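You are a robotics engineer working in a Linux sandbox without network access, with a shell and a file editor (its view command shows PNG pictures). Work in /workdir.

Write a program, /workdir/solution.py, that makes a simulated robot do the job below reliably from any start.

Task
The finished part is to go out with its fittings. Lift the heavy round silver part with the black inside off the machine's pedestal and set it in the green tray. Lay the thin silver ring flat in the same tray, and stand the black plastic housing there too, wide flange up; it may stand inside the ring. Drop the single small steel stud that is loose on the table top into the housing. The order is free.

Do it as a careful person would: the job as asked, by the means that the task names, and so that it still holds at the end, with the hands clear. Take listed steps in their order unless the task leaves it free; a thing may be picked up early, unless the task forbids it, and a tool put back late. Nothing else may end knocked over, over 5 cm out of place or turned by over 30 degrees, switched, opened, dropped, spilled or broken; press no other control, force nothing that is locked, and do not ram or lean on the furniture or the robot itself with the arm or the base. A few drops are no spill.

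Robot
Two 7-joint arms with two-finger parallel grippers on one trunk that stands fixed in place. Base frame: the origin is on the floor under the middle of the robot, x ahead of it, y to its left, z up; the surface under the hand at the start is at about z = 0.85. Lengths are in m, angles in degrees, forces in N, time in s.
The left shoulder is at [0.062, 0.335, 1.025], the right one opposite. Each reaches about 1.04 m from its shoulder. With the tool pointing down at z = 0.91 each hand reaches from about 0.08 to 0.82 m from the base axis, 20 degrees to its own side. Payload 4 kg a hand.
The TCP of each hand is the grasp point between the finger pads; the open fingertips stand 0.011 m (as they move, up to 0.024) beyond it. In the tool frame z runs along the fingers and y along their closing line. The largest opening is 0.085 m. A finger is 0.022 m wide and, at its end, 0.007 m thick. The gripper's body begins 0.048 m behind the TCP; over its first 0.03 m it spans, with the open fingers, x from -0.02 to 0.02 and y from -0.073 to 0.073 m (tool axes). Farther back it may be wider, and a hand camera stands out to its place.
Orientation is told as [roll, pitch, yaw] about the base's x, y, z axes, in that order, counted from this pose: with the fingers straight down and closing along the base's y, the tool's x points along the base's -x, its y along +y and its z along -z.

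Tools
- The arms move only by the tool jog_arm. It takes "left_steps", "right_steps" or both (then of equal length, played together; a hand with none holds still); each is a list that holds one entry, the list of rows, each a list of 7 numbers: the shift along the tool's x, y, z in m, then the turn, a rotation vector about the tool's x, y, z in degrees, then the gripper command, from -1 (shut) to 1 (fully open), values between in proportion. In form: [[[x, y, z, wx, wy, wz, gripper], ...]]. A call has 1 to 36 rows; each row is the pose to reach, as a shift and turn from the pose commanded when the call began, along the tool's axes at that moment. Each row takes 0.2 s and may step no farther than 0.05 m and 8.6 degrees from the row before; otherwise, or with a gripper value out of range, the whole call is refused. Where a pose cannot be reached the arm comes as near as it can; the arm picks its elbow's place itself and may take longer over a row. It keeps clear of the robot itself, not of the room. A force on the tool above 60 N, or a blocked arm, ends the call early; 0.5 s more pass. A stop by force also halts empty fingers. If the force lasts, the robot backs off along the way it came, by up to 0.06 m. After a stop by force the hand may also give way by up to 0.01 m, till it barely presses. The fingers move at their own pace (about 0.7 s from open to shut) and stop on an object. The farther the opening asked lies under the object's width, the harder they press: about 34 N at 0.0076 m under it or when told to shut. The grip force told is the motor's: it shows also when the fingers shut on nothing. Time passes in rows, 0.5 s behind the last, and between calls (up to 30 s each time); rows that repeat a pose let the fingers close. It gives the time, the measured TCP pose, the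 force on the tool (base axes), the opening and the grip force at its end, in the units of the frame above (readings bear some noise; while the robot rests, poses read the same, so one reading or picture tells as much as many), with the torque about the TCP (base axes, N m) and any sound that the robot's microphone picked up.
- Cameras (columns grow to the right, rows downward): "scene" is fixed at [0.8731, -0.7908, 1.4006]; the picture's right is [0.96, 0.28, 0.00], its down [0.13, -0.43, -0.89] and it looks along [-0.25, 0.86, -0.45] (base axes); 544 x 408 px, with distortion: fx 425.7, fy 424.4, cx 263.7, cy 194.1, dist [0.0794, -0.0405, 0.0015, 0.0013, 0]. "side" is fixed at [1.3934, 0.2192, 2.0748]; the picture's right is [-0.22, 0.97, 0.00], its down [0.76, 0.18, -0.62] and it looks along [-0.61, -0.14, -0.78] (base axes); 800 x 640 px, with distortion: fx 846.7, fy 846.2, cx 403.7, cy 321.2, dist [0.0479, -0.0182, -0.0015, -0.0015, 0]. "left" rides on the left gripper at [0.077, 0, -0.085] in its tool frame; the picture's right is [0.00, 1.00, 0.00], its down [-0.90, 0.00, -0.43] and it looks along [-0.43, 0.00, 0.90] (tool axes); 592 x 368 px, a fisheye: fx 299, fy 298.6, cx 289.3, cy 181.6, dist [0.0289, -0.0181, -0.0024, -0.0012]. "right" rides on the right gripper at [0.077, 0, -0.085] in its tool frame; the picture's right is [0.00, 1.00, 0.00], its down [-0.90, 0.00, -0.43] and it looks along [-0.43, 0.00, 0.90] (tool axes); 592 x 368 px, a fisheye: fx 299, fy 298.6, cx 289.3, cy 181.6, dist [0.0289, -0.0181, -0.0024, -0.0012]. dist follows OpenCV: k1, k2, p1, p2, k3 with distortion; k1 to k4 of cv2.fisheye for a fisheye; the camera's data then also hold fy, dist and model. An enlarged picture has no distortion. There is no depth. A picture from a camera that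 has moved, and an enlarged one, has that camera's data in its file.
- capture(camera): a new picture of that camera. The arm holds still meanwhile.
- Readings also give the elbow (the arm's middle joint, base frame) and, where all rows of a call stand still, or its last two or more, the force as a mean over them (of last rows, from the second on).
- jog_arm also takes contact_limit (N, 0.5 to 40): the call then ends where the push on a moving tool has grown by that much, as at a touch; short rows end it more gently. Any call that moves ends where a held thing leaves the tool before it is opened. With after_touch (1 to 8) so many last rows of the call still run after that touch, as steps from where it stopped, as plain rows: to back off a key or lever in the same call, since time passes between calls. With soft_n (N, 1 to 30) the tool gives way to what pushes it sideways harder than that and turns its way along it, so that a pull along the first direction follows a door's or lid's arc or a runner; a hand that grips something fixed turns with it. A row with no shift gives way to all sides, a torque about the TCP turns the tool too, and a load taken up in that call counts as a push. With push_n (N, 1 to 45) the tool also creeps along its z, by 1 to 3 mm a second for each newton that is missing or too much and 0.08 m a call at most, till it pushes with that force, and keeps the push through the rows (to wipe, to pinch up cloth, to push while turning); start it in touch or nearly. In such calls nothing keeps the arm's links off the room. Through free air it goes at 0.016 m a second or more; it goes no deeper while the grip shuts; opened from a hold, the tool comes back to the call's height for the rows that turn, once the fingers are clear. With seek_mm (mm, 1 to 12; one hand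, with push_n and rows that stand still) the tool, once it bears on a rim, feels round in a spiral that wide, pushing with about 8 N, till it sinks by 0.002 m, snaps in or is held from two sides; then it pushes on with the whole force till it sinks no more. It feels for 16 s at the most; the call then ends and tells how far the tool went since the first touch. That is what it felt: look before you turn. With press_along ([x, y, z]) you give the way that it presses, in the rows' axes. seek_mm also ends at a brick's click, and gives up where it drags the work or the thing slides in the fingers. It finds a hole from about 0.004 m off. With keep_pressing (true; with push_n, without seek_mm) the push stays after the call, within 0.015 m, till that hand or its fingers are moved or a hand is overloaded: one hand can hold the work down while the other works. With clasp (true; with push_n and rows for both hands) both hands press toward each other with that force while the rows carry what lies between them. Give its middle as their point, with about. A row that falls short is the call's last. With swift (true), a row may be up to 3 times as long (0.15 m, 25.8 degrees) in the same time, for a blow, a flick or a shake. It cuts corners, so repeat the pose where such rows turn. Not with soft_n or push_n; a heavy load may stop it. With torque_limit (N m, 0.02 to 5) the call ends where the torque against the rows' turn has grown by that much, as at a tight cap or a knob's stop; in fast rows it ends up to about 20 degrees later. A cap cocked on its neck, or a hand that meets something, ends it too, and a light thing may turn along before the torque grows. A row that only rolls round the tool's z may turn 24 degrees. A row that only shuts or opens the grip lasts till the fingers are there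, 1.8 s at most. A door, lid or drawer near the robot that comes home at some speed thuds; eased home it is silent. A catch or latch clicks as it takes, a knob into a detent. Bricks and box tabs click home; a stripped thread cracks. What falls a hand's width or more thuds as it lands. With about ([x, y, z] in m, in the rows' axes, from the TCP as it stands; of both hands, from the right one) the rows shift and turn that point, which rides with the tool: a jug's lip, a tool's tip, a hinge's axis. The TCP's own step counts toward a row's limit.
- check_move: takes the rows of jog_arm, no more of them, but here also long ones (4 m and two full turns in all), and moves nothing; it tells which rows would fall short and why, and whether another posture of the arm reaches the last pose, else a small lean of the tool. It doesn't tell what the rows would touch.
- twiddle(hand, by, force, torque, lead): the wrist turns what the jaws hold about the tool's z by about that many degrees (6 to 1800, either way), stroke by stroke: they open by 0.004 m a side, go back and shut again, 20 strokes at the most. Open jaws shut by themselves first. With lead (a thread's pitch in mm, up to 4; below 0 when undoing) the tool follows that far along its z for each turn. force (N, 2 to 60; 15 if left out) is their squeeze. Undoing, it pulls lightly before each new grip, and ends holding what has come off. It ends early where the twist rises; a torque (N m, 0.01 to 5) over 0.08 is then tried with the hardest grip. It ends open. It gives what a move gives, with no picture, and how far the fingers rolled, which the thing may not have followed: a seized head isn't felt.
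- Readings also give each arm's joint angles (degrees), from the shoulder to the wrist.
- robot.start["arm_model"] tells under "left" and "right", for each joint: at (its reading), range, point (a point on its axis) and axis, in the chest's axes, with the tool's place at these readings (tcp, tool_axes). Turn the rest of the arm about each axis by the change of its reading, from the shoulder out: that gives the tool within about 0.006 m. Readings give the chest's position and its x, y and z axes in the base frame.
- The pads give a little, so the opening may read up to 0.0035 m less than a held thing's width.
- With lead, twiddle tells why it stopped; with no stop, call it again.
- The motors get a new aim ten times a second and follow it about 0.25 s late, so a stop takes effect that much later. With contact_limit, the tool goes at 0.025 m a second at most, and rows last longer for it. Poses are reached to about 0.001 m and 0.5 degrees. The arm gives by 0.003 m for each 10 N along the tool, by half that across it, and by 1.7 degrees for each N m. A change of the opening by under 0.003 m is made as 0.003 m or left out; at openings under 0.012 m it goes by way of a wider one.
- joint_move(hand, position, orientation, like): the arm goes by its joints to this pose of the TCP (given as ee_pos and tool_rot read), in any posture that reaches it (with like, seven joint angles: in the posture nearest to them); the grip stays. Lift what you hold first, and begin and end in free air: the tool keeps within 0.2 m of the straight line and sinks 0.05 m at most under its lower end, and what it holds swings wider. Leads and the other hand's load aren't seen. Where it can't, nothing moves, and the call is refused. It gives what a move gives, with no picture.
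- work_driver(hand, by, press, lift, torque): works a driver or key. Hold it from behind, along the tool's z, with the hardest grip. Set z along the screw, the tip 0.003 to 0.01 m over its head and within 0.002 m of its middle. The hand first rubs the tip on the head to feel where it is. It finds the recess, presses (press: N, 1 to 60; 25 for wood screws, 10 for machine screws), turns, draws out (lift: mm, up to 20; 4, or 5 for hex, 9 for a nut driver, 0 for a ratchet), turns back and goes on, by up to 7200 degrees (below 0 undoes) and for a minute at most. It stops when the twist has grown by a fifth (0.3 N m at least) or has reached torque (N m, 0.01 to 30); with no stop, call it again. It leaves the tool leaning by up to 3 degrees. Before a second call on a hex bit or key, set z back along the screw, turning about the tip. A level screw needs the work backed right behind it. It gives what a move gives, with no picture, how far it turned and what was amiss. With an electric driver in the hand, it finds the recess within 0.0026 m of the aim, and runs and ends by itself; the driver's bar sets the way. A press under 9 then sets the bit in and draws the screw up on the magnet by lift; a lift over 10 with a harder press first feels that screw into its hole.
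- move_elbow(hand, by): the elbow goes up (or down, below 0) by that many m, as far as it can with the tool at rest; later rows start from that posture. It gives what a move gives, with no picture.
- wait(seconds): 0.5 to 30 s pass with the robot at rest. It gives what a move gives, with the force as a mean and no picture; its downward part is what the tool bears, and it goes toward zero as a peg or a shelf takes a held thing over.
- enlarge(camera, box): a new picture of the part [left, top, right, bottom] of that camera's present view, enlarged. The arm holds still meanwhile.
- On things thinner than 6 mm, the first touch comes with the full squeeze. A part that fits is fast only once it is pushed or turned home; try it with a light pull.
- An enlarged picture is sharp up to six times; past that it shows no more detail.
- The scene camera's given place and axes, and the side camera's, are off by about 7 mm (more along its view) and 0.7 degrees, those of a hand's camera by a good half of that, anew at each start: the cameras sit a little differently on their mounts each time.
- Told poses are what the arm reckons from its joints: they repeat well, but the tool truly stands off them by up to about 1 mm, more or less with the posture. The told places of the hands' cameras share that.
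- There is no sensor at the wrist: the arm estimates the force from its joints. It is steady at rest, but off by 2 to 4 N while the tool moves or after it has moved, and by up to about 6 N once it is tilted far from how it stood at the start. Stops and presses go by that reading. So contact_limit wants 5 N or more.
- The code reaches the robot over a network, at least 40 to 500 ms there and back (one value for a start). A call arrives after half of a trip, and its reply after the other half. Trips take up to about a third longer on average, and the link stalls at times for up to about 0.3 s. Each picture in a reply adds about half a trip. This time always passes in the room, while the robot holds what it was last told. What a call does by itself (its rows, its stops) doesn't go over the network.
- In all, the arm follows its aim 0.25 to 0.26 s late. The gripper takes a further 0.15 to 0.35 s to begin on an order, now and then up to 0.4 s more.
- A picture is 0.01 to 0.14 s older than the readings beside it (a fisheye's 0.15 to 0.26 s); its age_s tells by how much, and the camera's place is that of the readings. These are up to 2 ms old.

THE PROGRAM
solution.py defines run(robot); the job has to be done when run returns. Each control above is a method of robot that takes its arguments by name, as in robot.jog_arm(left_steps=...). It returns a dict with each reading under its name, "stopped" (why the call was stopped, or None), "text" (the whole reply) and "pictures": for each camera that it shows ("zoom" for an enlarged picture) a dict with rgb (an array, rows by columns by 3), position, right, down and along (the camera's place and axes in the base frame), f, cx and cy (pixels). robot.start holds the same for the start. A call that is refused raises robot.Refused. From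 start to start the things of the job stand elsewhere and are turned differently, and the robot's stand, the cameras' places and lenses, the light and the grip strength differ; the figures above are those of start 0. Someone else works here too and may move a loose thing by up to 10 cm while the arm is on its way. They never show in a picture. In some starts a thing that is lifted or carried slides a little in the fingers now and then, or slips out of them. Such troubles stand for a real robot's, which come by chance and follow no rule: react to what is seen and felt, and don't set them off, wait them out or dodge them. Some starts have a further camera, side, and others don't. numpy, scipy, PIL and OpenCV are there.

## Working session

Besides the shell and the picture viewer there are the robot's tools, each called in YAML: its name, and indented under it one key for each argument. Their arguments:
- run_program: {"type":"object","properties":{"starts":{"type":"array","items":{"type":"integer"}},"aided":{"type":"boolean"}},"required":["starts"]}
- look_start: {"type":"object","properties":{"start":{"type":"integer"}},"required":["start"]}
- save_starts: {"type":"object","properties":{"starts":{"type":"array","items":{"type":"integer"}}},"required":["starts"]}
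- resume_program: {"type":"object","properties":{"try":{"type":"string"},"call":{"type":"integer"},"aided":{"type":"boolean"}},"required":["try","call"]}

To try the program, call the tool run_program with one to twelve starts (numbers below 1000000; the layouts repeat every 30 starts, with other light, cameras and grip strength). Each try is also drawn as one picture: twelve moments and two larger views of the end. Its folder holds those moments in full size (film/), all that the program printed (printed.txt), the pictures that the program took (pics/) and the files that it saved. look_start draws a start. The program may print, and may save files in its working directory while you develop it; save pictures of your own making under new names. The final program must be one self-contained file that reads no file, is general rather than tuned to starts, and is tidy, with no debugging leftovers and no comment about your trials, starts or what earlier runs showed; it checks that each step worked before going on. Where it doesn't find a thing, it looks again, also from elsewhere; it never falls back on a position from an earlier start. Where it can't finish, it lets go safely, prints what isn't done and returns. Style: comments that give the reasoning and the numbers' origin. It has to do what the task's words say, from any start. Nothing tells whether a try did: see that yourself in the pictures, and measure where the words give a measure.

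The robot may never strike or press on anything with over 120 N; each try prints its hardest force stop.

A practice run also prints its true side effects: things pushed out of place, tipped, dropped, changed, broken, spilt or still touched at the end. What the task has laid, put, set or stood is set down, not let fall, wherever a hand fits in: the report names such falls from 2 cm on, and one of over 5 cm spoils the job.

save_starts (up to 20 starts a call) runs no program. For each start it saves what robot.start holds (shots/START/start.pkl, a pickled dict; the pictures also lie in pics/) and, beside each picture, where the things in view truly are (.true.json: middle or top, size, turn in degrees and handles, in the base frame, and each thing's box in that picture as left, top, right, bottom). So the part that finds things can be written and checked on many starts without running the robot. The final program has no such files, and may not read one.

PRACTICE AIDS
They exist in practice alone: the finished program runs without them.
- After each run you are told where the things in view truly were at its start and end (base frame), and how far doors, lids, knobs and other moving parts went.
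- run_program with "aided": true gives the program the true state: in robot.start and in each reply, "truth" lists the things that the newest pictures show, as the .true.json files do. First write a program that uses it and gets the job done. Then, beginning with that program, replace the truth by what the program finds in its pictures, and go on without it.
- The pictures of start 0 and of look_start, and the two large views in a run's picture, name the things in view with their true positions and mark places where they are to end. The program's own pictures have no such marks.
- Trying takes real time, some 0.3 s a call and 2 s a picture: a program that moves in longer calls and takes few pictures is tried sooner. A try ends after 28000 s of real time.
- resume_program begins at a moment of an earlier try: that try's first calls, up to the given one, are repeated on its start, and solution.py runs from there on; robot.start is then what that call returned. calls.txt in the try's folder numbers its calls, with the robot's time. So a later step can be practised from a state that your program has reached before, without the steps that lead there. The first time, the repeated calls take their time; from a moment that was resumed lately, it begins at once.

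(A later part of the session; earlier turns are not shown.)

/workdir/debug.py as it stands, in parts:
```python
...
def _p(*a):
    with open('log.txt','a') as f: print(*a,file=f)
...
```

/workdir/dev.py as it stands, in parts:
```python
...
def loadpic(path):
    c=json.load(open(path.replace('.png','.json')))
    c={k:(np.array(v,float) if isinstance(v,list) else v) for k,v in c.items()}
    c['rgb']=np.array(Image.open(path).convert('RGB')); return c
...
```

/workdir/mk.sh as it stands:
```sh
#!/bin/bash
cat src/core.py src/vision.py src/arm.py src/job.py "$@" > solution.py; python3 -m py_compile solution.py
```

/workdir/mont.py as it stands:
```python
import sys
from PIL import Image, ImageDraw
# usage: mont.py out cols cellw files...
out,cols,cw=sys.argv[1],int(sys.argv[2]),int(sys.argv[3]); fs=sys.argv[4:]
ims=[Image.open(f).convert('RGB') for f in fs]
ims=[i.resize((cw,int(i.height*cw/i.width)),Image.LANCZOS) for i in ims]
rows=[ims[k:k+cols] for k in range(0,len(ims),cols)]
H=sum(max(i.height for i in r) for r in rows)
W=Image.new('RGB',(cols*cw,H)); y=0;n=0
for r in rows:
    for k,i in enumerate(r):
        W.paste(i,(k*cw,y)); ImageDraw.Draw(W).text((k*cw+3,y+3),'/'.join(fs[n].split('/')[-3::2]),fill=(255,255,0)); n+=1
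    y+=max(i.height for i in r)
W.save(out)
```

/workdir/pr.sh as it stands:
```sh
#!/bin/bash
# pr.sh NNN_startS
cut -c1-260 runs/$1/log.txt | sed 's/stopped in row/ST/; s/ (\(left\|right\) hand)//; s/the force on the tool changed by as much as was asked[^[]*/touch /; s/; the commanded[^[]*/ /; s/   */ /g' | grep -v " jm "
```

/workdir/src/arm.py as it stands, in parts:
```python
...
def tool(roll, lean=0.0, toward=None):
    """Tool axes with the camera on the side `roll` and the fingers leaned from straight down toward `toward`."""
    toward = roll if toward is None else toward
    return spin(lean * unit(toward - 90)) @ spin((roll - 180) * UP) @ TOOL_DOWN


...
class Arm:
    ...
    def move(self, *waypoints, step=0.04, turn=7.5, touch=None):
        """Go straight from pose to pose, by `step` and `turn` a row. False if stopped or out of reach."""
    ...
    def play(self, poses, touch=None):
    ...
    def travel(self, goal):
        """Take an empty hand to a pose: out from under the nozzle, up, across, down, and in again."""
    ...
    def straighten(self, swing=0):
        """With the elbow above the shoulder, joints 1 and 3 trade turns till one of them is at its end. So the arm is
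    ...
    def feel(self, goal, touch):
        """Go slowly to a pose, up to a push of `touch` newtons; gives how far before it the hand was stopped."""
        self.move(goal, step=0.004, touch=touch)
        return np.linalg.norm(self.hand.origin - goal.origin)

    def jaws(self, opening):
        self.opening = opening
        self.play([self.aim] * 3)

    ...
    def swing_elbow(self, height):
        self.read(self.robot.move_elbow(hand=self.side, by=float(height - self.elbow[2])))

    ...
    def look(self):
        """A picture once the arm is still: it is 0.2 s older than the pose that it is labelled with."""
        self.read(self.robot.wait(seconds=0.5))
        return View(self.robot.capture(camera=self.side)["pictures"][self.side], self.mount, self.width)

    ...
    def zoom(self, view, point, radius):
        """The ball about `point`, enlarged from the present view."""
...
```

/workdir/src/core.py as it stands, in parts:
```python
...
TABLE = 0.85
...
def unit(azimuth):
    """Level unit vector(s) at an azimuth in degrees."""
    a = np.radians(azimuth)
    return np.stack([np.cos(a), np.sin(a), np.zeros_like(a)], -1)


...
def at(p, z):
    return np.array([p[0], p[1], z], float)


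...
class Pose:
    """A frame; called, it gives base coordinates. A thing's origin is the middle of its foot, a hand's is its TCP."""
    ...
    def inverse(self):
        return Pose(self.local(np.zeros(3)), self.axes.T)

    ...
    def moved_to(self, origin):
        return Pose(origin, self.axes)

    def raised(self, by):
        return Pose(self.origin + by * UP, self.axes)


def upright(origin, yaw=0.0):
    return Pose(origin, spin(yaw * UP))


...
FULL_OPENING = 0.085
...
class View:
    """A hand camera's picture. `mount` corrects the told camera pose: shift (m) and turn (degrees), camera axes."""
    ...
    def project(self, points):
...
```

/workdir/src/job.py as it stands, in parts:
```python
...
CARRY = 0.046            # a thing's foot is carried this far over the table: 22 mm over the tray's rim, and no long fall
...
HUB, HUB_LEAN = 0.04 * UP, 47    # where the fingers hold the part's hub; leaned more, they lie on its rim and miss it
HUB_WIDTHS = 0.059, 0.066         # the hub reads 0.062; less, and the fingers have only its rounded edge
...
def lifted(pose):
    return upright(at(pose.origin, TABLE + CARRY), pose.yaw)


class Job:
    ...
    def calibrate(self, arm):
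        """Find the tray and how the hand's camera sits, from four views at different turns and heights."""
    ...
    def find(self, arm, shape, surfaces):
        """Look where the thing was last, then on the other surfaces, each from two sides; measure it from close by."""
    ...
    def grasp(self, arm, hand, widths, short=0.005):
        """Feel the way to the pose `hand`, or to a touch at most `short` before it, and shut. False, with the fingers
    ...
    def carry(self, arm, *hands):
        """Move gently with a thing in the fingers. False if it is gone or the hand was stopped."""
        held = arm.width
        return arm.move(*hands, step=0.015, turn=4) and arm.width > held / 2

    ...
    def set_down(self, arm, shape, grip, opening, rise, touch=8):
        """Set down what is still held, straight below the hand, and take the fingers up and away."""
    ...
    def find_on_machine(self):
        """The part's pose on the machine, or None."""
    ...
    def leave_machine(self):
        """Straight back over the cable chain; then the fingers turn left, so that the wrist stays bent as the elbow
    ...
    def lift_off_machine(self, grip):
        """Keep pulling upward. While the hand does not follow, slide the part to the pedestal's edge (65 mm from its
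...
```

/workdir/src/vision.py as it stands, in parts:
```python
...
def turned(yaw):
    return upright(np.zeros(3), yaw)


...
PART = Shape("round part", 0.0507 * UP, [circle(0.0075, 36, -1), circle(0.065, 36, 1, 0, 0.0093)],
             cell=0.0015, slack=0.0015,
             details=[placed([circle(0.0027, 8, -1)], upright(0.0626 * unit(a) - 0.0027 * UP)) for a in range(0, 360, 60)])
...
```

View /workdir/m.png

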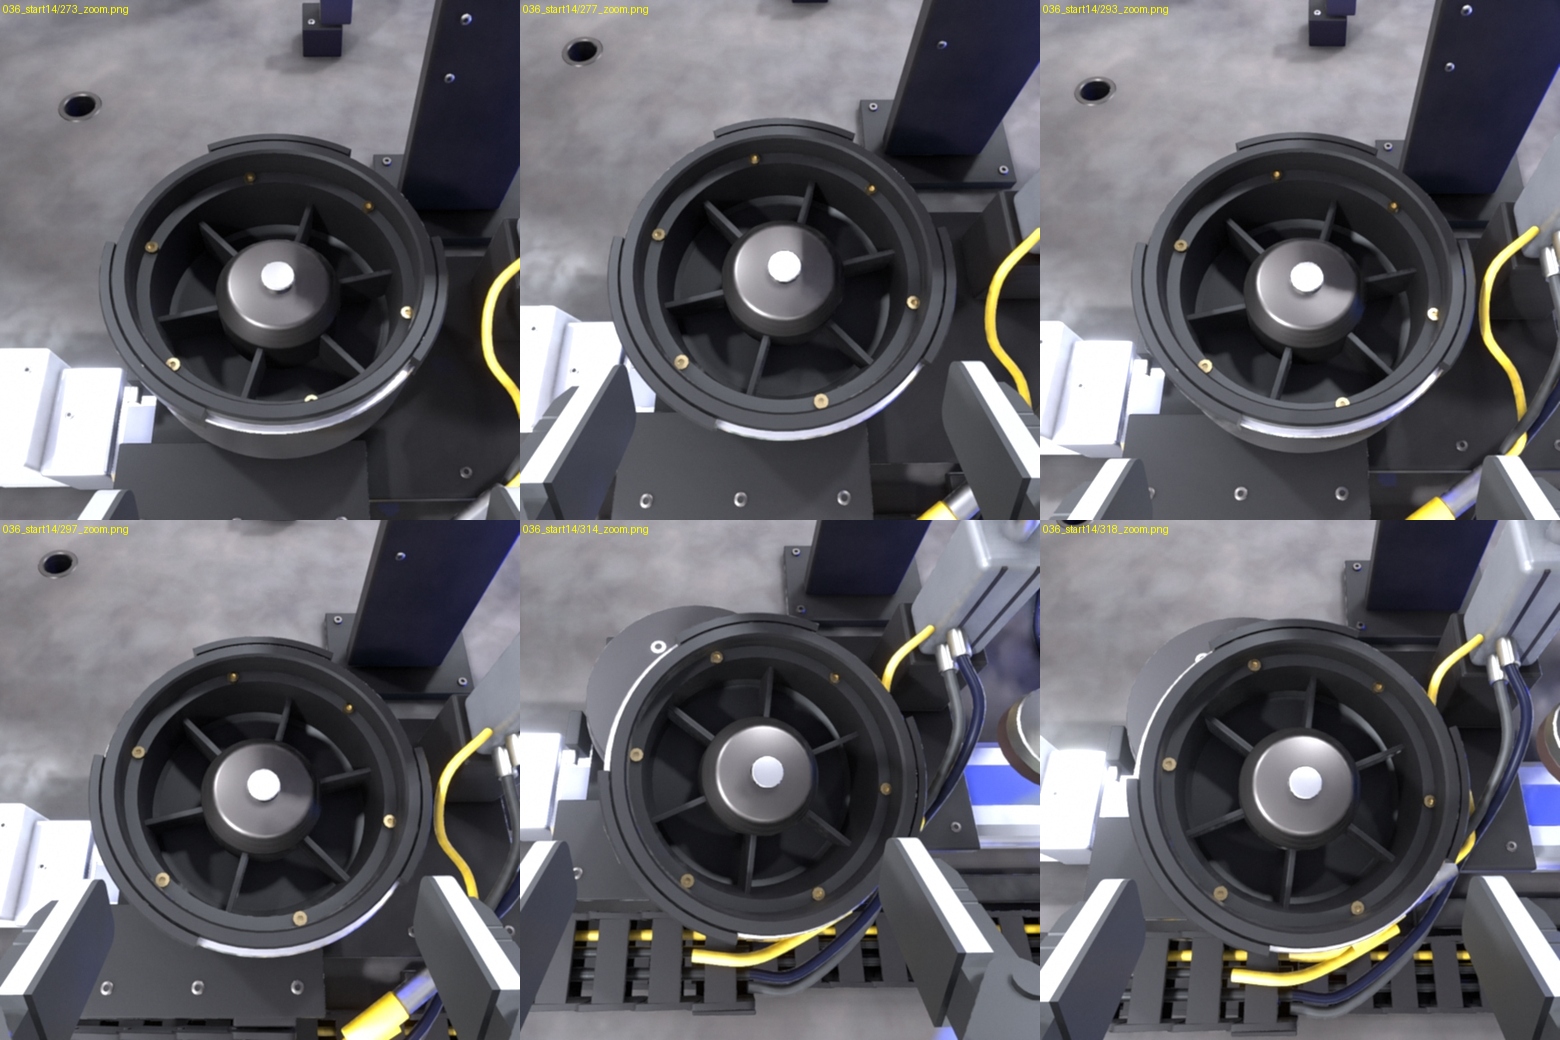

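```bash
cd /workdir && cat > x8.py <<'E'

def _run(robot):
    job=Job(robot); arm=job.right
    job.calibrate(job.right)
    part=job.find_on_machine()
    import pickle
    def shot(tag):
        r=robot.capture(camera='scene')['pictures']['scene']
        q=(part.origin+[-0.02,0,0.02]-np.array(r['position']))@np.array([r['right'],r['down'],r['along']]).T
        u=np.array([r['cx'],r['cy']])+r['f']*q[:2]/q[2]; h=r['f']*0.13/q[2]
        H,W=r['rgb'].shape[:2]
        box=[max(0,int(u[0]-h)),max(0,int(u[1]-h*.8)),min(W-1,int(u[0]+h)),min(H-1,int(u[1]+h*.8))]
        z=robot.enlarge(camera='scene',box=box)['pictures']['zoom']; cv2.imwrite(f'my_{tag}.png',np.asarray(z['rgb'])[...,::-1])
    shot('a')
    hand = part @ turned(-part.yaw) @ Pose([-0.0064, 0, 0.038], tool(0, HUB_LEAN))
    arm.jaws(0.069); arm.move(hand.raised(0.045), step=0.02); job.grasp(arm, hand, HUB_WIDTHS, short=0.016)
    shot('b'); arm.zoom(arm.look(),part(HUB),0.06)
    grip = part.inverse() @ arm.hand
    ok=job.lift_off_machine(grip); shot('c')
    ok=ok and job.leave_machine(); shot('d')
    if ok:
        job.carry(arm,lifted(arm.aim @ grip.inverse())@grip,upright([0.45,-0.3,TABLE+CARRY],part.yaw+60)@grip)
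    job.set_down(arm, PART, grip, 0.072, 0.06, touch=22)
    arm.opening=FULL_OPENING
    arm.travel(Pose([0.66, -0.11, 1.10], tool(0, 40))); arm.straighten(swing=45)
    for back,z,lean in ((0.2,1.05,60),(0.14,1.09,47),(0.06,1.05,47)):
        arm.move(Pose(at(part.origin-[back,0,0],z),tool(0,lean)))
        arm.zoom(arm.look(),part.origin,0.09)
E
./mk.sh debug.py x8.py
```

```text
(no output)
```

run_program:
  starts: [16]

```text
start 16: the program ran to its end; ended at 101 s after 69 calls; force stops 0; side effects: none; picture: runs/037_start16/film.png
truly, at the start (base frame, m): round part middle [0.93, -0.134, 0.992], turned -90.0 degrees; outfeed tray top [0.325, 0.0, 0.854], turned -90.0 degrees; bezel ring middle [0.605, -0.215, 0.865], turned 7.0 degrees; plastic housing middle [0.308, 0.341, 0.9], turned 80.0 degrees; spare stud middle [0.273, -0.352, 0.86], turned 50.0 degrees; outfeed tray middle [0.325, 0.0, 0.862], turned -90.0 degrees
truly, at the end (base frame, m): round part middle [0.448, -0.3, 0.88], turned -30.0 degrees; outfeed tray top [0.325, 0.0, 0.854], turned -90.0 degrees; bezel ring middle [0.605, -0.215, 0.865], turned 7.0 degrees; plastic housing middle [0.308, 0.341, 0.9], turned 80.0 degrees; spare stud middle [0.273, -0.352, 0.86], turned 50.0 degrees; slide carriage middle [0.909, -0.186, 0.937], slid to 0.0002 (shut 0.0, open 0.308); swing clamp middle [0.902, -0.294, 1.079], turned to 0.0 degrees (shut 0.0, open 90.0); first chain link middle [0.774, -0.065, 0.933], turned to 2.7 degrees (shut -4.0, open 46.0); clamp rod middle [0.96, -0.294, 1.056], slid to 0.0006 (shut 0.0, open 0.024); second chain link middle [0.774, -0.035, 0.933], turned to -4.0 degrees (shut -4.0, open 46.0); third chain link middle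 [0.774, -0.009, 0.923], turned to 45.4 degrees (shut -4.0, open 46.0); ninth chain link middle [0.774, -0.125, 0.861], turned to 0.0 degrees (shut -4.0, open 46.0); tenth chain link middle [0.774, -0.155, 0.861], turned to 0.0 degrees (shut -4.0, open 46.0); eighth chain link middle [0.774, -0.095, 0.861], turned to 0.0 degrees (shut -4.0, open 46.0); eleventh chain link middle [0.774, -0.185, 0.861], turned to -0.0 degrees (shut -4.0, open 46.0); seventh chain link middle [0.774, -0.065, 0.861], turned to -0.0 degrees (shut -4.0, open 46.0)
truly, parts that move: third chain link turns from -4 (shut) to 46 (open) degrees: 44.4 at the start, 44.4 to 45.4 on the way, 45.4 at the end; fourth chain link turns from -4 (shut) to 46 (open) degrees: 45.6 at the start, 45.6 to 45.6 on the way, 45.6 at the end; second chain link turns from -4 (shut) to 46 (open) degrees: -1.7 at the start, -4 to -1.7 on the way, -4 at the end; fifth chain link turns from -4 (shut) to 46 (open) degrees: 45.6 at the start, 45.6 to 45.6 on the way, 45.6 at the end; first chain link turns from -4 (shut) to 46 (open) degrees: 1.5 at the start, 1.5 to 2.7 on the way, 2.7 at the end; sixth chain link turns from -4 (shut) to 46 (open) degrees: 44.5 at the start, 44.5 to 44.7 on the way, 44.7 at the end; ninth chain link turns from -4 (shut) to 46 (open) degrees: 0 at the start, 0 to 0 on the way, 0 at the end; eighth chain link turns from -4 (shut) to 46 (open) degrees: 0 at the start, 0 to 0 on the way, 0 at the end
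```

```bash
cd /workdir && R=runs/037_start16; ls $R $R/pics | tr '\n' ' '; python3 mont.py m.png 4 450 $R/my_?.png $(ls $R/pics/*_zoom.png | tail -3) $(ls $R/pics/*_zoom.png | sed -n 5p); ./pr.sh 037_start16 | cut -c1-150
```

```text
runs/037_start16: calls.txt film film.png log.txt my_a.png my_b.png my_c.png my_d.png pics printed.txt solution.py  runs/037_start16/pics: 000_left.json 000_left.png 000_right.json 000_right.png 000_scene.json 000_scene.png 000_side.json 000_side.png 006_right.json 006_right.png 009_right.json 009_right.png 014_right.json 014_right.png 018_right.json 018_right.png 023_right.json 023_right.png 024_zoom.json 024_zoom.png 027_right.json 027_right.png 028_zoom.json 028_zoom.png 031_scene.json 031_scene.png 032_zoom.json 032_zoom.png 038_scene.json 038_scene.png 039_zoom.json 039_zoom.png 041_right.json 041_right.png 042_zoom.json 042_zoom.png 052_scene.json 052_scene.png 053_zoom.json 053_zoom.png 057_scene.json 057_scene.png 058_zoom.json 058_zoom.png 073_right.json 073_right.png 074_zoom.json 074_zoom.png 078_right.json 078_right.png 079_zoom.json 079_zoom.png 083_right.json 083_right.png 084_zoom.json 084_zoom.png  21.0 calibrated green tray: [ 0.3255 -0.0003 0.85 ] t0.0 y90.0 [ 0.0018 -0.0036 -0.0019 0.1658 0.041 -0.1859] 1.0 | true None
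 26.7 sighting round part: [ 0.9278 -0.1364 0.9648] t1.8 y132.2 0.8333 | true None
 29.7 measured round part: [ 0.9285 -0.1372 0.9637] t1.2 y-47.7 0.8333 | true None
 35.0 #25 r [ 0.8594 -0.1378 1.0897] [0.2, 46.8, -179.9] w0.0853 g0.1 F[-0.3, -1.9, -1.7] [44, 66, 101, 53, -87, 67, 14]
 42.6 #30 r [ 0.9239 -0.1378 1.0115] [0.0, 47.1, 179.9] w0.0691 g0.1 F[1.5, -1.1, -0.4] ST 12: touch [36, 74, 98, 41, -91, 60, 7]
 44.7 #31 r [ 0.9233 -0.1376 1.0128] [0.1, 47.2, -179.9] w0.0619 g29.8 F[0.6, 0.0, 3.9] [36, 74, 98, 41, -91, 60, 8]
 48.3 #37 r [ 0.9239 -0.1379 1.013 ] [0.1, 46.2, -179.8] w0.0619 g29.9 F[-1.0, -0.9, -7.9] [35, 74, 98, 38, -90, 62, 6]
 50.0 #38 r [ 0.9015 -0.1493 1.0193] [-0.2, 46.5, 179.8] w0.0619 g29.8 F[-0.8, -0.3, -9.3] [39, 72, 97, 49, -91, 61, 13]
 51.7 #39 r [ 0.8784 -0.1583 1.0193] [0.7, 46.1, -179.5] w0.0619 g30.1 F[0.7, 0.0, -14.4] [42, 72, 98, 57, -92, 62, 19]
 52.7 #40 r [ 0.874 -0.1597 1.0283] [0.2, 48.9, -179.8] w0.0619 g30.6 F[0.8, 1.8, -12.0] [45, 71, 98, 62, -94, 59, 22]
 54.5 #41 r [ 0.8734 -0.1596 1.0396] [0.2, 49.0, -179.8] w0.0619 g29.9 F[0.1, -0.2, -14.7] [45, 70, 98, 61, -93, 60, 22]
 55.6 #42 r [ 0.8731 -0.1605 1.0501] [0.1, 49.0, -179.9] w0.0619 g30.0 F[0.5, -1.3, -13.8] [44, 70, 100, 60, -94, 62, 21]
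 56.6 #43 r [ 0.8733 -0.1598 1.0614] [0.2, 49.0, -179.8] w0.0619 g30.1 F[1.9, -1.7, -14.2] [44, 69, 100, 58, -92, 62, 20]
 63.6 #46 r [ 0.6201 -0.1614 1.0612] [-0.2, 46.7, -145.4] w0.0619 g30.1 F[1.8, -0.6, -14.8] [61, 48, 100, 107, -94, 83, 88]
 65.4 #47 r [ 0.6201 -0.1609 1.0613] [-0.3, 46.7, -145.3] w0.0619 g29.5 F[0.2, -2.7, -13.6] [60, 32, 82, 107, -84, 60, 89]
 71.4 #50 r [ 0.4466 -0.3073 0.9467] [-0.2, 47.1, -120.2] w0.0619 g29.4 F[-1.0, -2.0, -11.8] [16, 35, 70, 127, -72, 90, 153]
 72.7 #51 r [ 0.4468 -0.3075 0.9466] [-0.2, 47.0, -120.2] w0.0619 g30.0 F[-0.9, -2.7, -11.6] [16, 35, 70, 127, -72, 90, 153]
 75.8 #52 r [ 0.4458 -0.3078 0.9013] [0.3, 47.0, -119.9] w0.0619 g30.2 F[1.2, -3.1, -11.5] [12, 42, 65, 130, -76, 89, 161]
```

View /workdir/m.png

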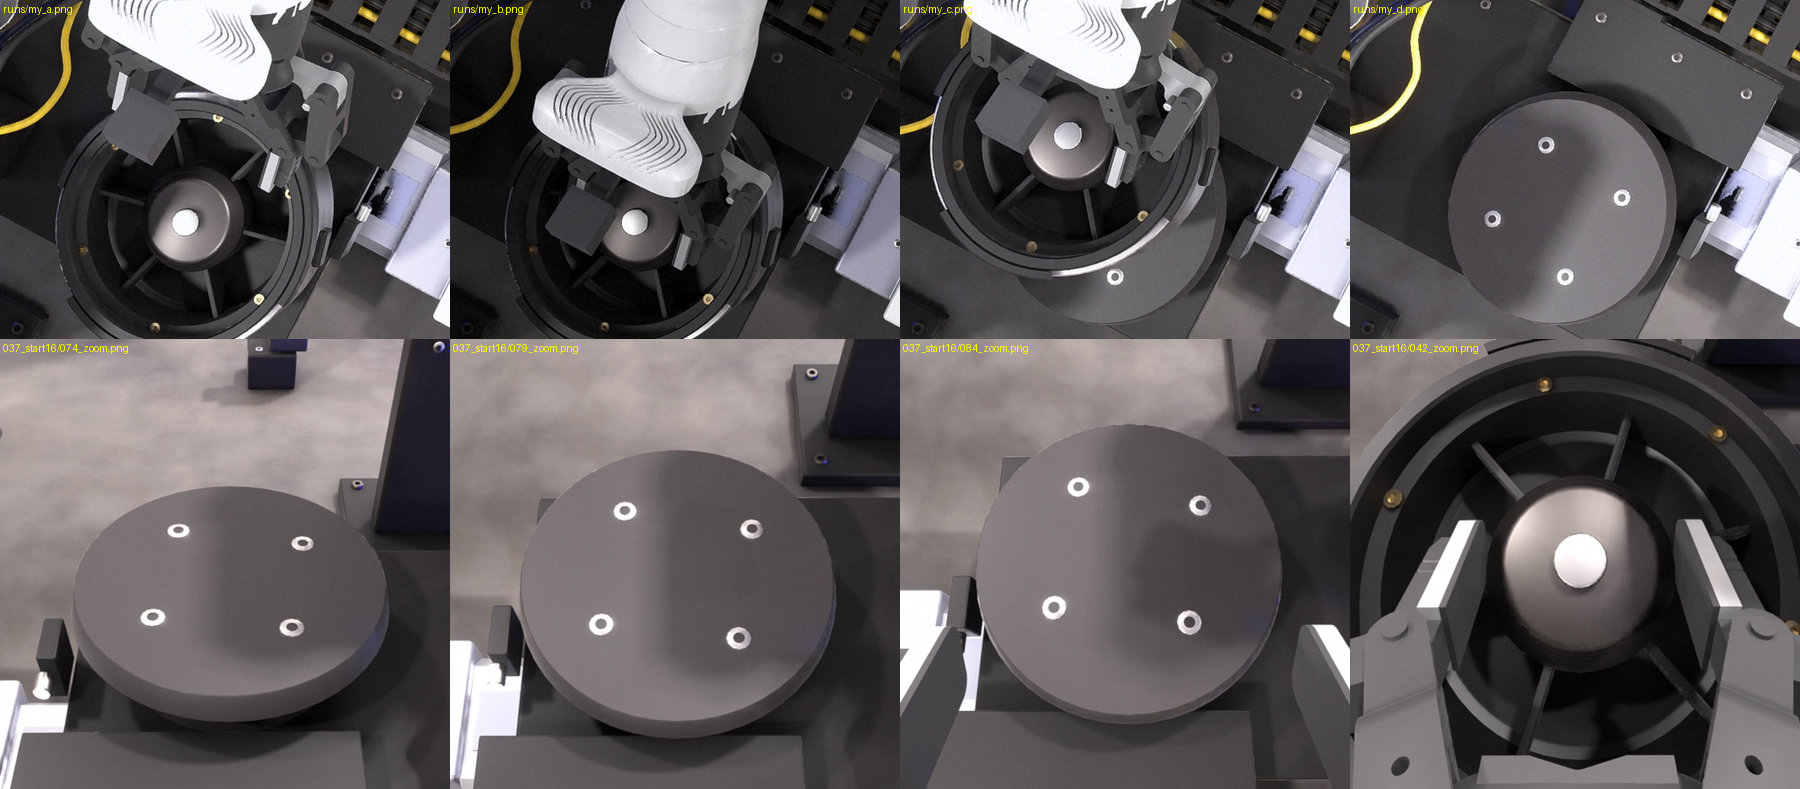

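```bash
cd /workdir && cat > g2.py <<'E'
from h4 import *
R='runs/037_start16/pics/'
mount=np.array([0.0018,-0.0036,-0.0019,0.1658,0.041,-0.1859])
V=[View(loadpic(R+f'{n}_zoom.png'),mount,.085) for n in ('074','079','084')]
guess=[[(179,531),(302,543),(153,617),(292,627)],[(625,511),(752,529),(601,624),(739,638)],[(1078,487),(1200,505),(1054,607),(1189,622)]]
P=[]
for k,(v,g) in enumerate(zip(V,guess)):
    s=v.rgb.shape[1]/450; pts=[]
    for x,y in g:
        x=(x-450*k)*s; y=(y-339)*s; r=int(16*s)
        sub=v.rgb[int(y)-r:int(y)+r,int(x)-r:int(x)+r].mean(2); m=sub>(sub.max()+np.median(sub))/2
        c=max(cv2.findContours(m.astype(np.uint8),0,1)[0],key=len); M=cv2.moments(c)
        pts.append((int(x)-r+M['m10']/M['m00'],int(y)-r+M['m01']/M['m00']))
    P.append(pts)
P=np.array(P); out=[]
for j in range(4):
    s=least_squares(lambda p:np.concatenate([v.project(p)-P[k,j] for k,v in enumerate(V)]),[.93,-.13,.96]); print(s.x,np.round(s.fun,1)); out.append(s.x)
print(np.mean(out,0))
E
python3 g2.py; grep -o '"name": "slide carriage[^}]*}' shots/16/pics/*.true.json | head -1; cat shots/*/pics/*.true.json | grep -o '"name": "[^"]*"' | sort | uniq -c | sort -rn | head -40
```

```text
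[ 0.9623 -0.1147  0.9688] [-0.2  0.1  0.2 -0.2  0.   0.1]
[ 0.9521 -0.1702  0.9692] [-2.4  0.1  1.2 -0.   1.2 -0. ]
[ 0.9053 -0.1066  0.969 ] [-0.2  0.1  0.1 -0.2  0.1  0.1]
[ 0.8987 -0.1633  0.9692] [ 0.1  0.   0.8 -0.2 -0.8  0.1]
[ 0.9296 -0.1387  0.9691]
    240 "name": "outfeed tray"
    120 "name": "spare stud"
    120 "name": "round part"
    120 "name": "plastic housing"
    120 "name": "bezel ring"
      4 "name": "to-press button"
      4 "name": "to-load button"
      4 "name": "reset button"
      4 "name": "read button"
      4 "name": "left stake button"
      4 "name": "gauge button"
      4 "name": "count button"
      4 "name": "clamp switch"
```

```bash
cd /workdir && cat kin.py | head -70; echo -----; cat cap.py | head -60; echo ----; ./pr.sh 036_start18 | cut -c1-170 | awk '$1>300 && $1<450'
```

```text
import numpy as np
from scipy.spatial.transform import Rotation as Rot
def rotm(a,t):
    K=np.array([[0,-a[2],a[1]],[a[2],0,-a[0]],[-a[1],a[0],0]]); return np.eye(3)+np.sin(t)*K+(1-np.cos(t))*K@K
class Kin:
    def __init__(s,start,side):
        m=start['arm_model'][side]; c=np.array(start['chest position'])
        s.q0=np.array(m['at']); s.P=np.array(m['point'])+c; s.A=np.array(m['axis']); s.A/=np.linalg.norm(s.A,axis=1)[:,None]
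        s.tcp=np.array(m['tcp'])+c; s.R=np.array(m['tool_axes']).T; s.range=np.array(m['range'])
    def fk(s,q):
        R=np.eye(3);t=np.zeros(3);P=[];A=[]
        for i in range(7):
            P.append(R@s.P[i]+t);A.append(R@s.A[i])
            Ri=rotm(s.A[i],np.radians(q[i]-s.q0[i])); t=t+R@(s.P[i]-Ri@s.P[i]); R=R@Ri
        return R@s.tcp+t,R@s.R,np.array(P),np.array(A)
    def torque(s,q,W=0,com=None):
        p,R,P,A=s.fk(q); sh,el,wr=P[1],P[3],P[5]
        u1=(el-sh)/np.linalg.norm(el-sh);u2=(wr-el)/np.linalg.norm(wr-el);u3=R[:,2]
        M=[(1.1636,sh+0.0996*u1,1),(1.1636,sh+0.328*u1,2),(0.9302,el+0.0755*u2,3),(0.6781,el+0.272*u2,4),(0.6781,wr+0.045*u3,5),(0.5,wr+0.136*u3,6),(0.9,wr+0.217*u3,6),(W/9.81,p if com is None else com,6)]
        tau=np.zeros(7)
        for m,c,j in M:
            for i in range(j+1): tau[i]+=np.cross(c-P[i],[0,0,-9.81*m])@A[i]
        return tau
-----
import numpy as np
from lib0 import tool
S=np.array([0.0625,-0.335,1.025]); L1,L2,L3=0.4208,0.3143,0.3095
def cap(tcp,R,com,sw):
    w=tcp-L3*R[:,2]; d=np.linalg.norm(w-S)
    if d>0.732: return None
    n=(w-S)/d; a=(L1*L1-L2*L2+d*d)/(2*d); h=np.sqrt(L1*L1-a*a)
    up=np.array([0,0,1.])-n[2]*n; up/=np.linalg.norm(up); left=np.cross(up,n)
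    el=S+a*n+h*(np.cos(np.radians(sw))*up+np.sin(np.radians(sw))*left)
    u1=(el-S)/L1;u2=(w-el)/L2; e=np.r_[u1[:2],0]; e/=np.linalg.norm(e)
    own=9.81*(2.049*u1+0.907*u2+0.294*R[:,2])@e
    return (32-own)/((com-S)@e),el,np.degrees(np.arccos(u2@R[:,2])),d
if __name__=='__main__':
  for cx,cy in ((0.93,-0.135),(0.98,-0.085)):
    for al in (-10,-20,-30):
        for t in (35,40,45,50,55,60):
            out=''
            for s in (0,0.03,0.06,0.09,0.12):
                a=np.radians(al); u=np.array([np.cos(a),np.sin(a),0]); v=np.array([u[1],-u[0],0])
                c=np.array([cx-s,cy,1.0]); g=c+0.0645*v-0.006*u+[0,0,0.012]
                r=[cap(g,tool(al,t),c,sw) for sw in range(0,100,10)]
                if r[0] is None: out+='        -        '; continue
                k=int(np.argmax([x[0] for x in r])); out+=f' {r[0][0]:4.1f}/{r[4][0]:4.1f}/{r[k][0]:4.1f}@{k*10:2d}'
            print(cx,cy,al,t,out)
----
 303.5 sighting round part: [ 0.9802 -0.0863 0.9619] t0.3 y12.4 0.8 | true None
 308.4 measured round part: [ 0.9785 -0.0872 0.9627] t0.6 y12.2 0.8319 | true None
 314.9 #144 r [ 0.9101 -0.087 1.0899] [0.1, 47.1, -180.0] w0.0848 g0.1 F[-0.3, -0.5, 0.9] [25, 59, 20, 21, -2, 56, -21]
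 325.1 #149 r [ 0.9625 -0.149 1.0124] [0.3, 51.9, 168.2] w0.0304 g0.9 F[-1.0, 1.7, 2.9] ST 13: touch [23, 68, 27, 19, 3, 50, -36]
 327.2 #150 r [ 0.9621 -0.1496 1.015 ] [0.1, 51.8, 168.1] w0.0196 g25.6 F[0.4, 1.8, 2.7] [23, 68, 26, 18, 3, 50, -36]
 330.8 #151 r [ 0.9154 -0.1687 1.015 ] [-0.6, 52.3, 167.3] w0.0184 g25.3 F[4.8, 1.3, 3.3] [29, 56, 29, 48, 5, 34, -38]
 338.9 sighting round part: [ 0.9365 -0.1035 0.9685] t4.3 y130.0 0.85 | true None
 343.4 measured round part: [ 0.9388 -0.1036 0.9665] t5.6 y10.1 0.8417 | true None
 350.0 #162 r [ 0.8634 -0.107 1.0899] [-0.5, 47.1, 179.6] w0.0853 g0.0 F[-0.9, 0.0, 0.4] [44, 67, 101, 48, -86, 66, 8]
 359.3 #167 r [ 0.9295 -0.106 1.0143] [-5.8, 52.1, 175.8] w0.0692 g0.1 F[-0.8, 0.1, 2.3] ST 12: touch [40, 75, 97, 46, -94, 54, 8]
 361.4 #168 r [ 0.9288 -0.106 1.0155] [-4.8, 51.9, 176.5] w0.0616 g25.3 F[0.7, 0.3, 2.9] [40, 75, 97, 45, -94, 54, 8]
 364.1 #169 r [ 0.9285 -0.1077 1.0354] [0.1, 52.4, -180.0] w0.0152 g26.0 F[-0.8, 1.7, 0.7] ST 3: the held thing left the tool [39, 74, 99, 42, -90, 55, 5]
 365.6 #170 r [ 0.9285 -0.1077 1.0354] [0.1, 52.4, 180.0] w0.0152 g25.8 F[-0.7, 2.0, 1.2] [39, 74, 99, 42, -90, 55, 5]
 367.9 #171 r [ 0.9281 -0.1075 1.0347] [-0.6, 54.3, 179.4] w0.0152 g26.2 F[-1.0, 2.6, 21.9] [41, 74, 98, 46, -91, 52, 8]
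 376.3 sighting round part: [ 0.9387 -0.1046 0.9684] t5.1 y130.1 0.8833 | true None
 380.8 measured round part: [ 0.9405 -0.1049 0.9667] t5.7 y9.8 0.8667 | true None
 384.3 #182 r [ 0.8663 -0.1079 1.0901] [-0.3, 47.2, 179.9] w0.0853 g0.1 F[1.9, 0.7, -0.5] [44, 68, 102, 48, -87, 67, 8]
 393.3 #187 r [ 0.9318 -0.1076 1.0143] [-5.5, 51.5, 176.0] w0.0692 g0.0 F[0.5, 0.8, 4.0] ST 12: touch [38, 75, 98, 44, -95, 55, 7]
 395.7 #188 r [ 0.9308 -0.1074 1.0152] [-5.5, 51.5, 175.9] w0.0616 g25.7 F[1.0, 0.2, 4.1] [39, 75, 98, 44, -94, 55, 7]
 397.2 #189 r [ 0.9311 -0.1056 1.0179] [-0.4, 52.3, 179.7] w0.0616 g25.8 F[-1.6, 1.7, -7.9] [39, 76, 99, 43, -92, 55, 6]
 399.0 #190 r [ 0.924 -0.1115 1.038 ] [0.1, 53.5, 180.0] w0.0 g21.0 F[-1.9, 1.6, 2.3] ST 2: the held thing left the tool [41, 74, 99, 46, -92, 54, 8]
 400.6 #191 r [ 0.9241 -0.1116 1.0379] [0.1, 53.5, 179.9] w0.0 g20.8 F[-2.0, 1.6, 2.4] [41, 74, 99, 46, -92, 54, 8]
 403.4 #192 r [ 0.9248 -0.1106 1.0943] [0.3, 53.3, -179.9] w0.0 g20.5 F[-1.3, -0.3, 1.2] [37, 70, 100, 36, -87, 59, 2]
 406.7 sighting round part: [ 0.9431 -0.1083 0.9684] t5.1 y129.5 0.8583 | true None
 411.4 measured round part: [ 0.9448 -0.1085 0.967 ] t6.1 y-50.4 0.8583 | true None
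 414.7 #201 r [ 0.8713 -0.1108 1.0862] [0.5, 46.7, -179.8] w0.0853 g0.0 F[-0.8, 0.1, 0.0] [43, 68, 101, 46, -86, 67, 7]
 423.6 #206 r [ 0.9366 -0.1102 1.0139] [-6.9, 51.0, 174.6] w0.0692 g0.4 F[1.8, 0.9, 2.8] ST 11: touch [37, 74, 96, 42, -93, 55, 6]
 425.5 #207 r [ 0.9359 -0.1119 1.0155] [-7.0, 51.0, 174.4] w0.0616 g26.2 F[-2.8, -1.3, 4.2] [37, 74, 95, 42, -93, 54, 6]
 427.0 #208 r [ 0.9366 -0.1082 1.0182] [-0.8, 52.5, 179.8] w0.0616 g26.5 F[-2.9, 1.8, -7.9] [38, 75, 97, 42, -90, 54, 6]
 428.6 #209 r [ 0.9211 -0.1167 1.0187] [0.8, 52.3, -179.2] w0.0616 g25.5 F[1.2, 2.0, -8.0] [41, 74, 96, 48, -91, 53, 11]
 429.7 #210 r [ 0.9171 -0.1178 1.0186] [1.4, 54.7, -178.6] w0.0616 g25.7 F[1.4, 2.6, -11.0] [44, 75, 96, 53, -93, 50, 15]
 430.8 #211 r [ 0.9119 -0.1205 1.0181] [1.8, 57.5, -178.6] w0.0616 g25.8 F[0.0, 1.3, -9.2] [46, 76, 97, 59, -97, 47, 19]
 431.9 #212 r [ 0.9074 -0.1227 1.0195] [2.0, 60.2, -178.1] w0.0616 g25.6 F[1.2, 1.3, -10.5] [48, 76, 96, 64, -101, 44, 25]
 433.9 #213 r [ 0.9025 -0.1249 1.0309] [1.3, 62.8, -178.5] w0.0616 g25.8 F[0.2, 3.2, -12.8] [50, 76, 95, 67, -105, 42, 30]
 435.2 #214 r [ 0.9027 -0.1245 1.0311] [2.6, 62.2, -177.3] w0.0616 g25.8 F[0.4, 3.6, -13.0] [50, 76, 95, 67, -103, 42, 29]
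 437.1 #215 r [ 0.8987 -0.1286 1.0437] [1.2, 65.5, -178.7] w0.0616 g25.8 F[-0.1, 0.0, -12.0] [51, 75, 95, 70, -108, 40, 34]
 439.3 #216 r [ 0.8978 -0.1277 1.0567] [1.2, 65.5, -178.7] w0.0616 g25.5 F[-0.4, 0.5, -12.9] [51, 74, 95, 70, -106, 40, 33]
 441.2 #217 r [ 0.8978 -0.1275 1.0691] [1.1, 65.9, -178.8] w0.0616 g26.1 F[-1.1, 0.7, -11.3] [51, 74, 97, 69, -106, 41, 32]
 448.1 #218 r [ 0.6203 -0.1278 1.0695] [0.2, 46.6, -145.0] w0.0616 g25.8 F[1.9, 1.7, -12.2] [66, 45, 98, 106, -92, 75, 84]
```

```bash
cd /workdir && cat > g3.py <<'E'
from h4 import *
S=np.array([0.0625,-0.335,1.025]); L1,L2,L3=0.4208,0.3143,0.3095
def cap(tcp,R,com,sw):
    w=tcp-L3*R[:,2]; d=np.linalg.norm(w-S)
    if d>0.730: return (-9,w,0,d,sw)
    n=(w-S)/d; a=(L1*L1-L2*L2+d*d)/(2*d); h=np.sqrt(L1*L1-a*a)
    up=np.array([0,0,1.])-n[2]*n; up/=np.linalg.norm(up); left=np.cross(up,n)
    el=S+a*n+h*(np.cos(np.radians(sw))*up+np.sin(np.radians(sw))*left)
    u1=(el-S)/L1;u2=(w-el)/L2; e=np.r_[u1[:2],0]; e/=np.linalg.norm(e)
    own=9.81*(2.049*u1+0.907*u2+0.294*R[:,2])@e
    return (32-own)/((com-S)@e),el,np.degrees(np.arccos(u2@R[:,2])),d,sw
if __name__=='__main__':
  for c in ([0.93,-0.135,1.0],[0.882,-0.155,1.0],[0.932,-0.105,1.0]):
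    c=np.array(c); print(c)
    for al in (-18,-8,0,12,24,42):
        out=f'{al:4d}'
        for t in (30,35,40,47,55,62,70):
            R=tool(al,t); g=c+[0,0,.01]-0.006*unit(al)
            r=max((cap(g,R,c,sw) for sw in range(0,130,10)),key=lambda r:r[0] if r[1][2]>1.1 else -9)
            r2=min((cap(g,R,c,sw) for sw in range(0,130,2)),key=lambda r:abs(r[1][2]-1.14))
            out+=f' | {t}: {r2[0]:4.1f} {r[0]:4.1f}@{r[4]:3d},z{r[1][2]:.2f}' if r[0]>0 else f' | {t}:          -         '
        print(out)
E
python3 g3.py
```

```text
[ 0.93  -0.135  1.   ]
 -18 | 30:          -          | 35:          -          | 40:          -          | 47:  3.5  3.6@ 60,z1.16 | 55:  5.4  5.4@ 70,z1.16 | 62:  6.8  6.8@ 80,z1.12 | 70:  7.9  8.0@ 80,z1.11
  -8 | 30:          -          | 35:          -          | 40:          -          | 47:  4.8  4.9@ 60,z1.19 | 55:  6.7  6.8@ 70,z1.17 | 62:  8.2  8.2@ 70,z1.16 | 70:  9.4  9.5@ 80,z1.11
   0 | 30:          -          | 35:          -          | 40:  3.4  3.7@ 50,z1.19 | 47:  5.3  5.5@ 60,z1.20 | 55:  7.2  7.3@ 70,z1.17 | 62:  8.7  8.7@ 70,z1.16 | 70:  9.8  9.9@ 80,z1.11
  12 | 30:          -          | 35:          -          | 40:  3.7  4.0@ 40,z1.21 | 47:  5.3  5.6@ 60,z1.20 | 55:  7.1  7.2@ 70,z1.18 | 62:  8.3  8.4@ 70,z1.17 | 70:  9.3  9.3@ 80,z1.12
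  24 | 30:          -          | 35:          -          | 40:  3.3  3.7@  0,z1.21 | 47:  4.7  5.0@ 60,z1.20 | 55:  6.2  6.3@ 60,z1.20 | 62:  7.2  7.3@ 70,z1.16 | 70:  8.0  8.0@ 70,z1.15
  42 | 30:          -          | 35:          -          | 40:          -          | 47:  3.2  3.6@  0,z1.20 | 55:  4.1  4.5@  0,z1.24 | 62:  4.8  5.1@  0,z1.24 | 70:  5.3  5.4@  0,z1.24
[ 0.882 -0.155  1.   ]
 -18 | 30:          -          | 35:  4.5  4.9@ 50,z1.19 | 40:  6.0  6.4@ 60,z1.20 | 47:  8.1  8.4@ 70,z1.19 | 55: 10.4 10.5@ 70,z1.18 | 62: 12.2 12.2@ 80,z1.14 | 70: 13.6 13.7@ 80,z1.11
  -8 | 30:          -          | 35:  5.4  5.9@ 60,z1.21 | 40:  7.0  7.5@ 60,z1.22 | 47:  9.2  9.6@ 70,z1.19 | 55: 11.6 11.8@ 70,z1.19 | 62: 13.4 13.5@ 70,z1.17 | 70: 14.9 14.9@ 80,z1.12
   0 | 30:  4.3  4.8@ 40,z1.21 | 35:  5.8  6.4@ 60,z1.21 | 40:  7.4  7.9@ 60,z1.22 | 47:  9.5 10.0@ 70,z1.20 | 55: 11.7 12.1@ 70,z1.19 | 62: 13.5 13.6@ 70,z1.18 | 70: 14.9 14.9@ 80,z1.12
  12 | 30:  4.4  5.0@ 30,z1.22 | 35:  5.8  6.5@ 60,z1.22 | 40:  7.3  7.9@ 60,z1.22 | 47:  9.2  9.7@ 60,z1.23 | 55: 11.1 11.5@ 70,z1.19 | 62: 12.6 12.7@ 70,z1.18 | 70: 13.6 13.6@ 70,z1.16
  24 | 30:  4.2  4.8@  0,z1.22 | 35:  5.4  6.0@ 50,z1.23 | 40:  6.6  7.2@ 60,z1.22 | 47:  8.2  8.7@ 60,z1.22 | 55:  9.7 10.1@ 60,z1.22 | 62: 10.8 11.0@ 70,z1.18 | 70: 11.6 11.6@ 70,z1.16
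  42 | 30:          -          | 35:  4.1  4.8@  0,z1.22 | 40:  4.9  5.7@  0,z1.25 | 47:  6.0  6.6@  0,z1.28 | 55:  7.1  7.4@  0,z1.29 | 62:  7.7  7.9@  0,z1.29 | 70:  8.2  8.2@ 70,z1.15
[ 0.932 -0.105  1.   ]
 -18 | 30:          -          | 35:          -          | 40:          -          | 47:          -          | 55:  4.3  4.3@ 70,z1.15 | 62:  5.6  5.6@ 80,z1.12 | 70:  6.6  6.8@ 80,z1.10
  -8 | 30:          -          | 35:          -          | 40:          -          | 47:  3.9  4.0@ 60,z1.17 | 55:  5.8  5.8@ 70,z1.16 | 62:  7.2  7.2@ 70,z1.15 | 70:  8.4  8.4@ 80,z1.11
   0 | 30:          -          | 35:          -          | 40:          -          | 47:  4.5  4.7@ 60,z1.19 | 55:  6.4  6.5@ 70,z1.17 | 62:  7.8  7.8@ 70,z1.16 | 70:  9.0  9.0@ 80,z1.11
  12 | 30:          -          | 35:          -          | 40:  3.1  3.3@ 20,z1.19 | 47:  4.7  5.0@ 60,z1.20 | 55:  6.5  6.6@ 70,z1.17 | 62:  7.7  7.8@ 70,z1.16 | 70:  8.7  8.7@ 80,z1.11
  24 | 30:          -          | 35:          -          | 40:          -          | 47:  4.3  4.5@ 60,z1.19 | 55:  5.8  5.9@ 60,z1.20 | 62:  6.8  6.8@ 70,z1.16 | 70:  7.6  7.6@ 70,z1.15
  42 | 30:          -          | 35:          -          | 40:          -          | 47:  2.9  3.3@  0,z1.19 | 55:  3.8  4.2@  0,z1.23 | 62:  4.5  4.8@  0,z1.24 | 70:  5.1  5.1@  0,z1.24
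```

```bash
cd /workdir && tail -3 runs/037_start16/calls.txt; cat > x9.py <<'E'

def _run(robot):
    job=Job(robot); arm=job.right
    arm.mount=np.array([0.0018,-0.0036,-0.0019,0.1658,0.041,-0.1859]); job.tray=upright([0.3255,-0.0003,0.85],90)
    arm.move(arm.aim.raised(0.04)); job.leave_machine(); arm.swing_elbow(1.38)
    job.poses[PART]=upright([0.448,-0.3,0.85])
    part=job.find(arm,PART,[])
    base=min(part.yaw-12+np.arange(-300,300,60),key=lambda a:abs(a-60))
    _p('base',base)
    arm.opening=0.069; first=True
    for rel,lean,xo in ((0,47,-0.0064),(0,47,0.0),(0,47,0.006),(0,40,-0.002),(0,33,-0.002),(-18,47,-0.002),(-18,40,-0.002),(-18,33,-0.002),(-9,40,-0.002),(9,40,-0.002),(0,54,0.004)):
        hand=upright(part.origin,base+rel)@Pose([xo,0,0.028],tool(0,lean))
        (arm.travel if first else arm.move)(hand.raised(0.06)); first=False
        arm.move(hand.raised(0.03))
        arm.feel(hand,touch=7); z=arm.hand.origin[2]-0.85; out=[]
        for dz in (0.001,0.005,0.009,0.013,0.017,0.021,0.025):
            arm.move(hand.moved_to(at(hand.origin,0.85+z+dz)),step=0.01)
            arm.opening=0.057; arm.play([arm.aim]*2); out.append(round(arm.width*1000,1)); w=arm.width
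            arm.opening=0.069; arm.play([arm.aim]*2)
            if w<0.058: break
        _p(f'RES rel {rel} lean {lean} xo {xo} touch z {z*1000:.1f}',out)
        arm.move(hand.raised(0.06))
    job.find(arm,PART,[])
E
./mk.sh debug.py x9.py
```

```text
67 100.2 s wait
68 100.4 s capture
69 100.7 s enlarge
```

resume_program:
  try: "037_start16"
  call: 69

```text
start 16: the program ran to its end; ended at 261 s after 119 calls; force stops 0; side effects: none; picture: runs/038_start16/film.png
truly, at the start (base frame, m): round part middle [0.93, -0.134, 0.992], turned -90.0 degrees; outfeed tray top [0.325, 0.0, 0.854], turned -90.0 degrees; bezel ring middle [0.605, -0.215, 0.865], turned 7.0 degrees; plastic housing middle [0.308, 0.341, 0.9], turned 80.0 degrees; spare stud middle [0.273, -0.352, 0.86], turned 50.0 degrees; outfeed tray middle [0.325, 0.0, 0.862], turned -90.0 degrees
truly, at the end (base frame, m): round part middle [0.44, -0.322, 0.88], turned -31.0 degrees; outfeed tray top [0.325, 0.0, 0.854], turned -90.0 degrees; bezel ring middle [0.605, -0.215, 0.865], turned 7.0 degrees; plastic housing middle [0.308, 0.341, 0.9], turned 80.0 degrees; spare stud middle [0.273, -0.352, 0.86], turned 50.0 degrees; last chain link middle [0.774, -0.245, 0.861], turned to -0.0 degrees (shut -4.0, open 46.0); twelfth chain link middle [0.774, -0.215, 0.861], turned to -0.0 degrees (shut -4.0, open 46.0); outfeed tray middle [0.325, 0.0, 0.862], turned -90.0 degrees; eleventh chain link middle [0.774, -0.185, 0.861], turned to -0.0 degrees (shut -4.0, open 46.0); tenth chain link middle [0.774, -0.155, 0.861], turned to 0.0 degrees (shut -4.0, open 46.0); first chain link middle [0.774, -0.065, 0.933], turned to 2.7 degrees (shut -4.0, open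 46.0); ninth chain link middle [0.774, -0.125, 0.861], turned to 0.0 degrees (shut -4.0, open 46.0)
truly, parts that move: third chain link turns from -4 (shut) to 46 (open) degrees: 44.4 at the start, 44.4 to 45.4 on the way, 45.4 at the end; fourth chain link turns from -4 (shut) to 46 (open) degrees: 45.6 at the start, 45.6 to 45.6 on the way, 45.6 at the end; second chain link turns from -4 (shut) to 46 (open) degrees: -1.7 at the start, -4 to -1.7 on the way, -4 at the end; fifth chain link turns from -4 (shut) to 46 (open) degrees: 45.6 at the start, 45.6 to 45.6 on the way, 45.6 at the end; first chain link turns from -4 (shut) to 46 (open) degrees: 1.5 at the start, 1.5 to 2.7 on the way, 2.7 at the end; sixth chain link turns from -4 (shut) to 46 (open) degrees: 44.5 at the start, 44.5 to 44.7 on the way, 44.7 at the end; ninth chain link turns from -4 (shut) to 46 (open) degrees: 0 at the start, 0 to 0 on the way, 0 at the end; eighth chain link turns from -4 (shut) to 46 (open) degrees: 0 at the start, 0 to 0 on the way, 0 at the end
```

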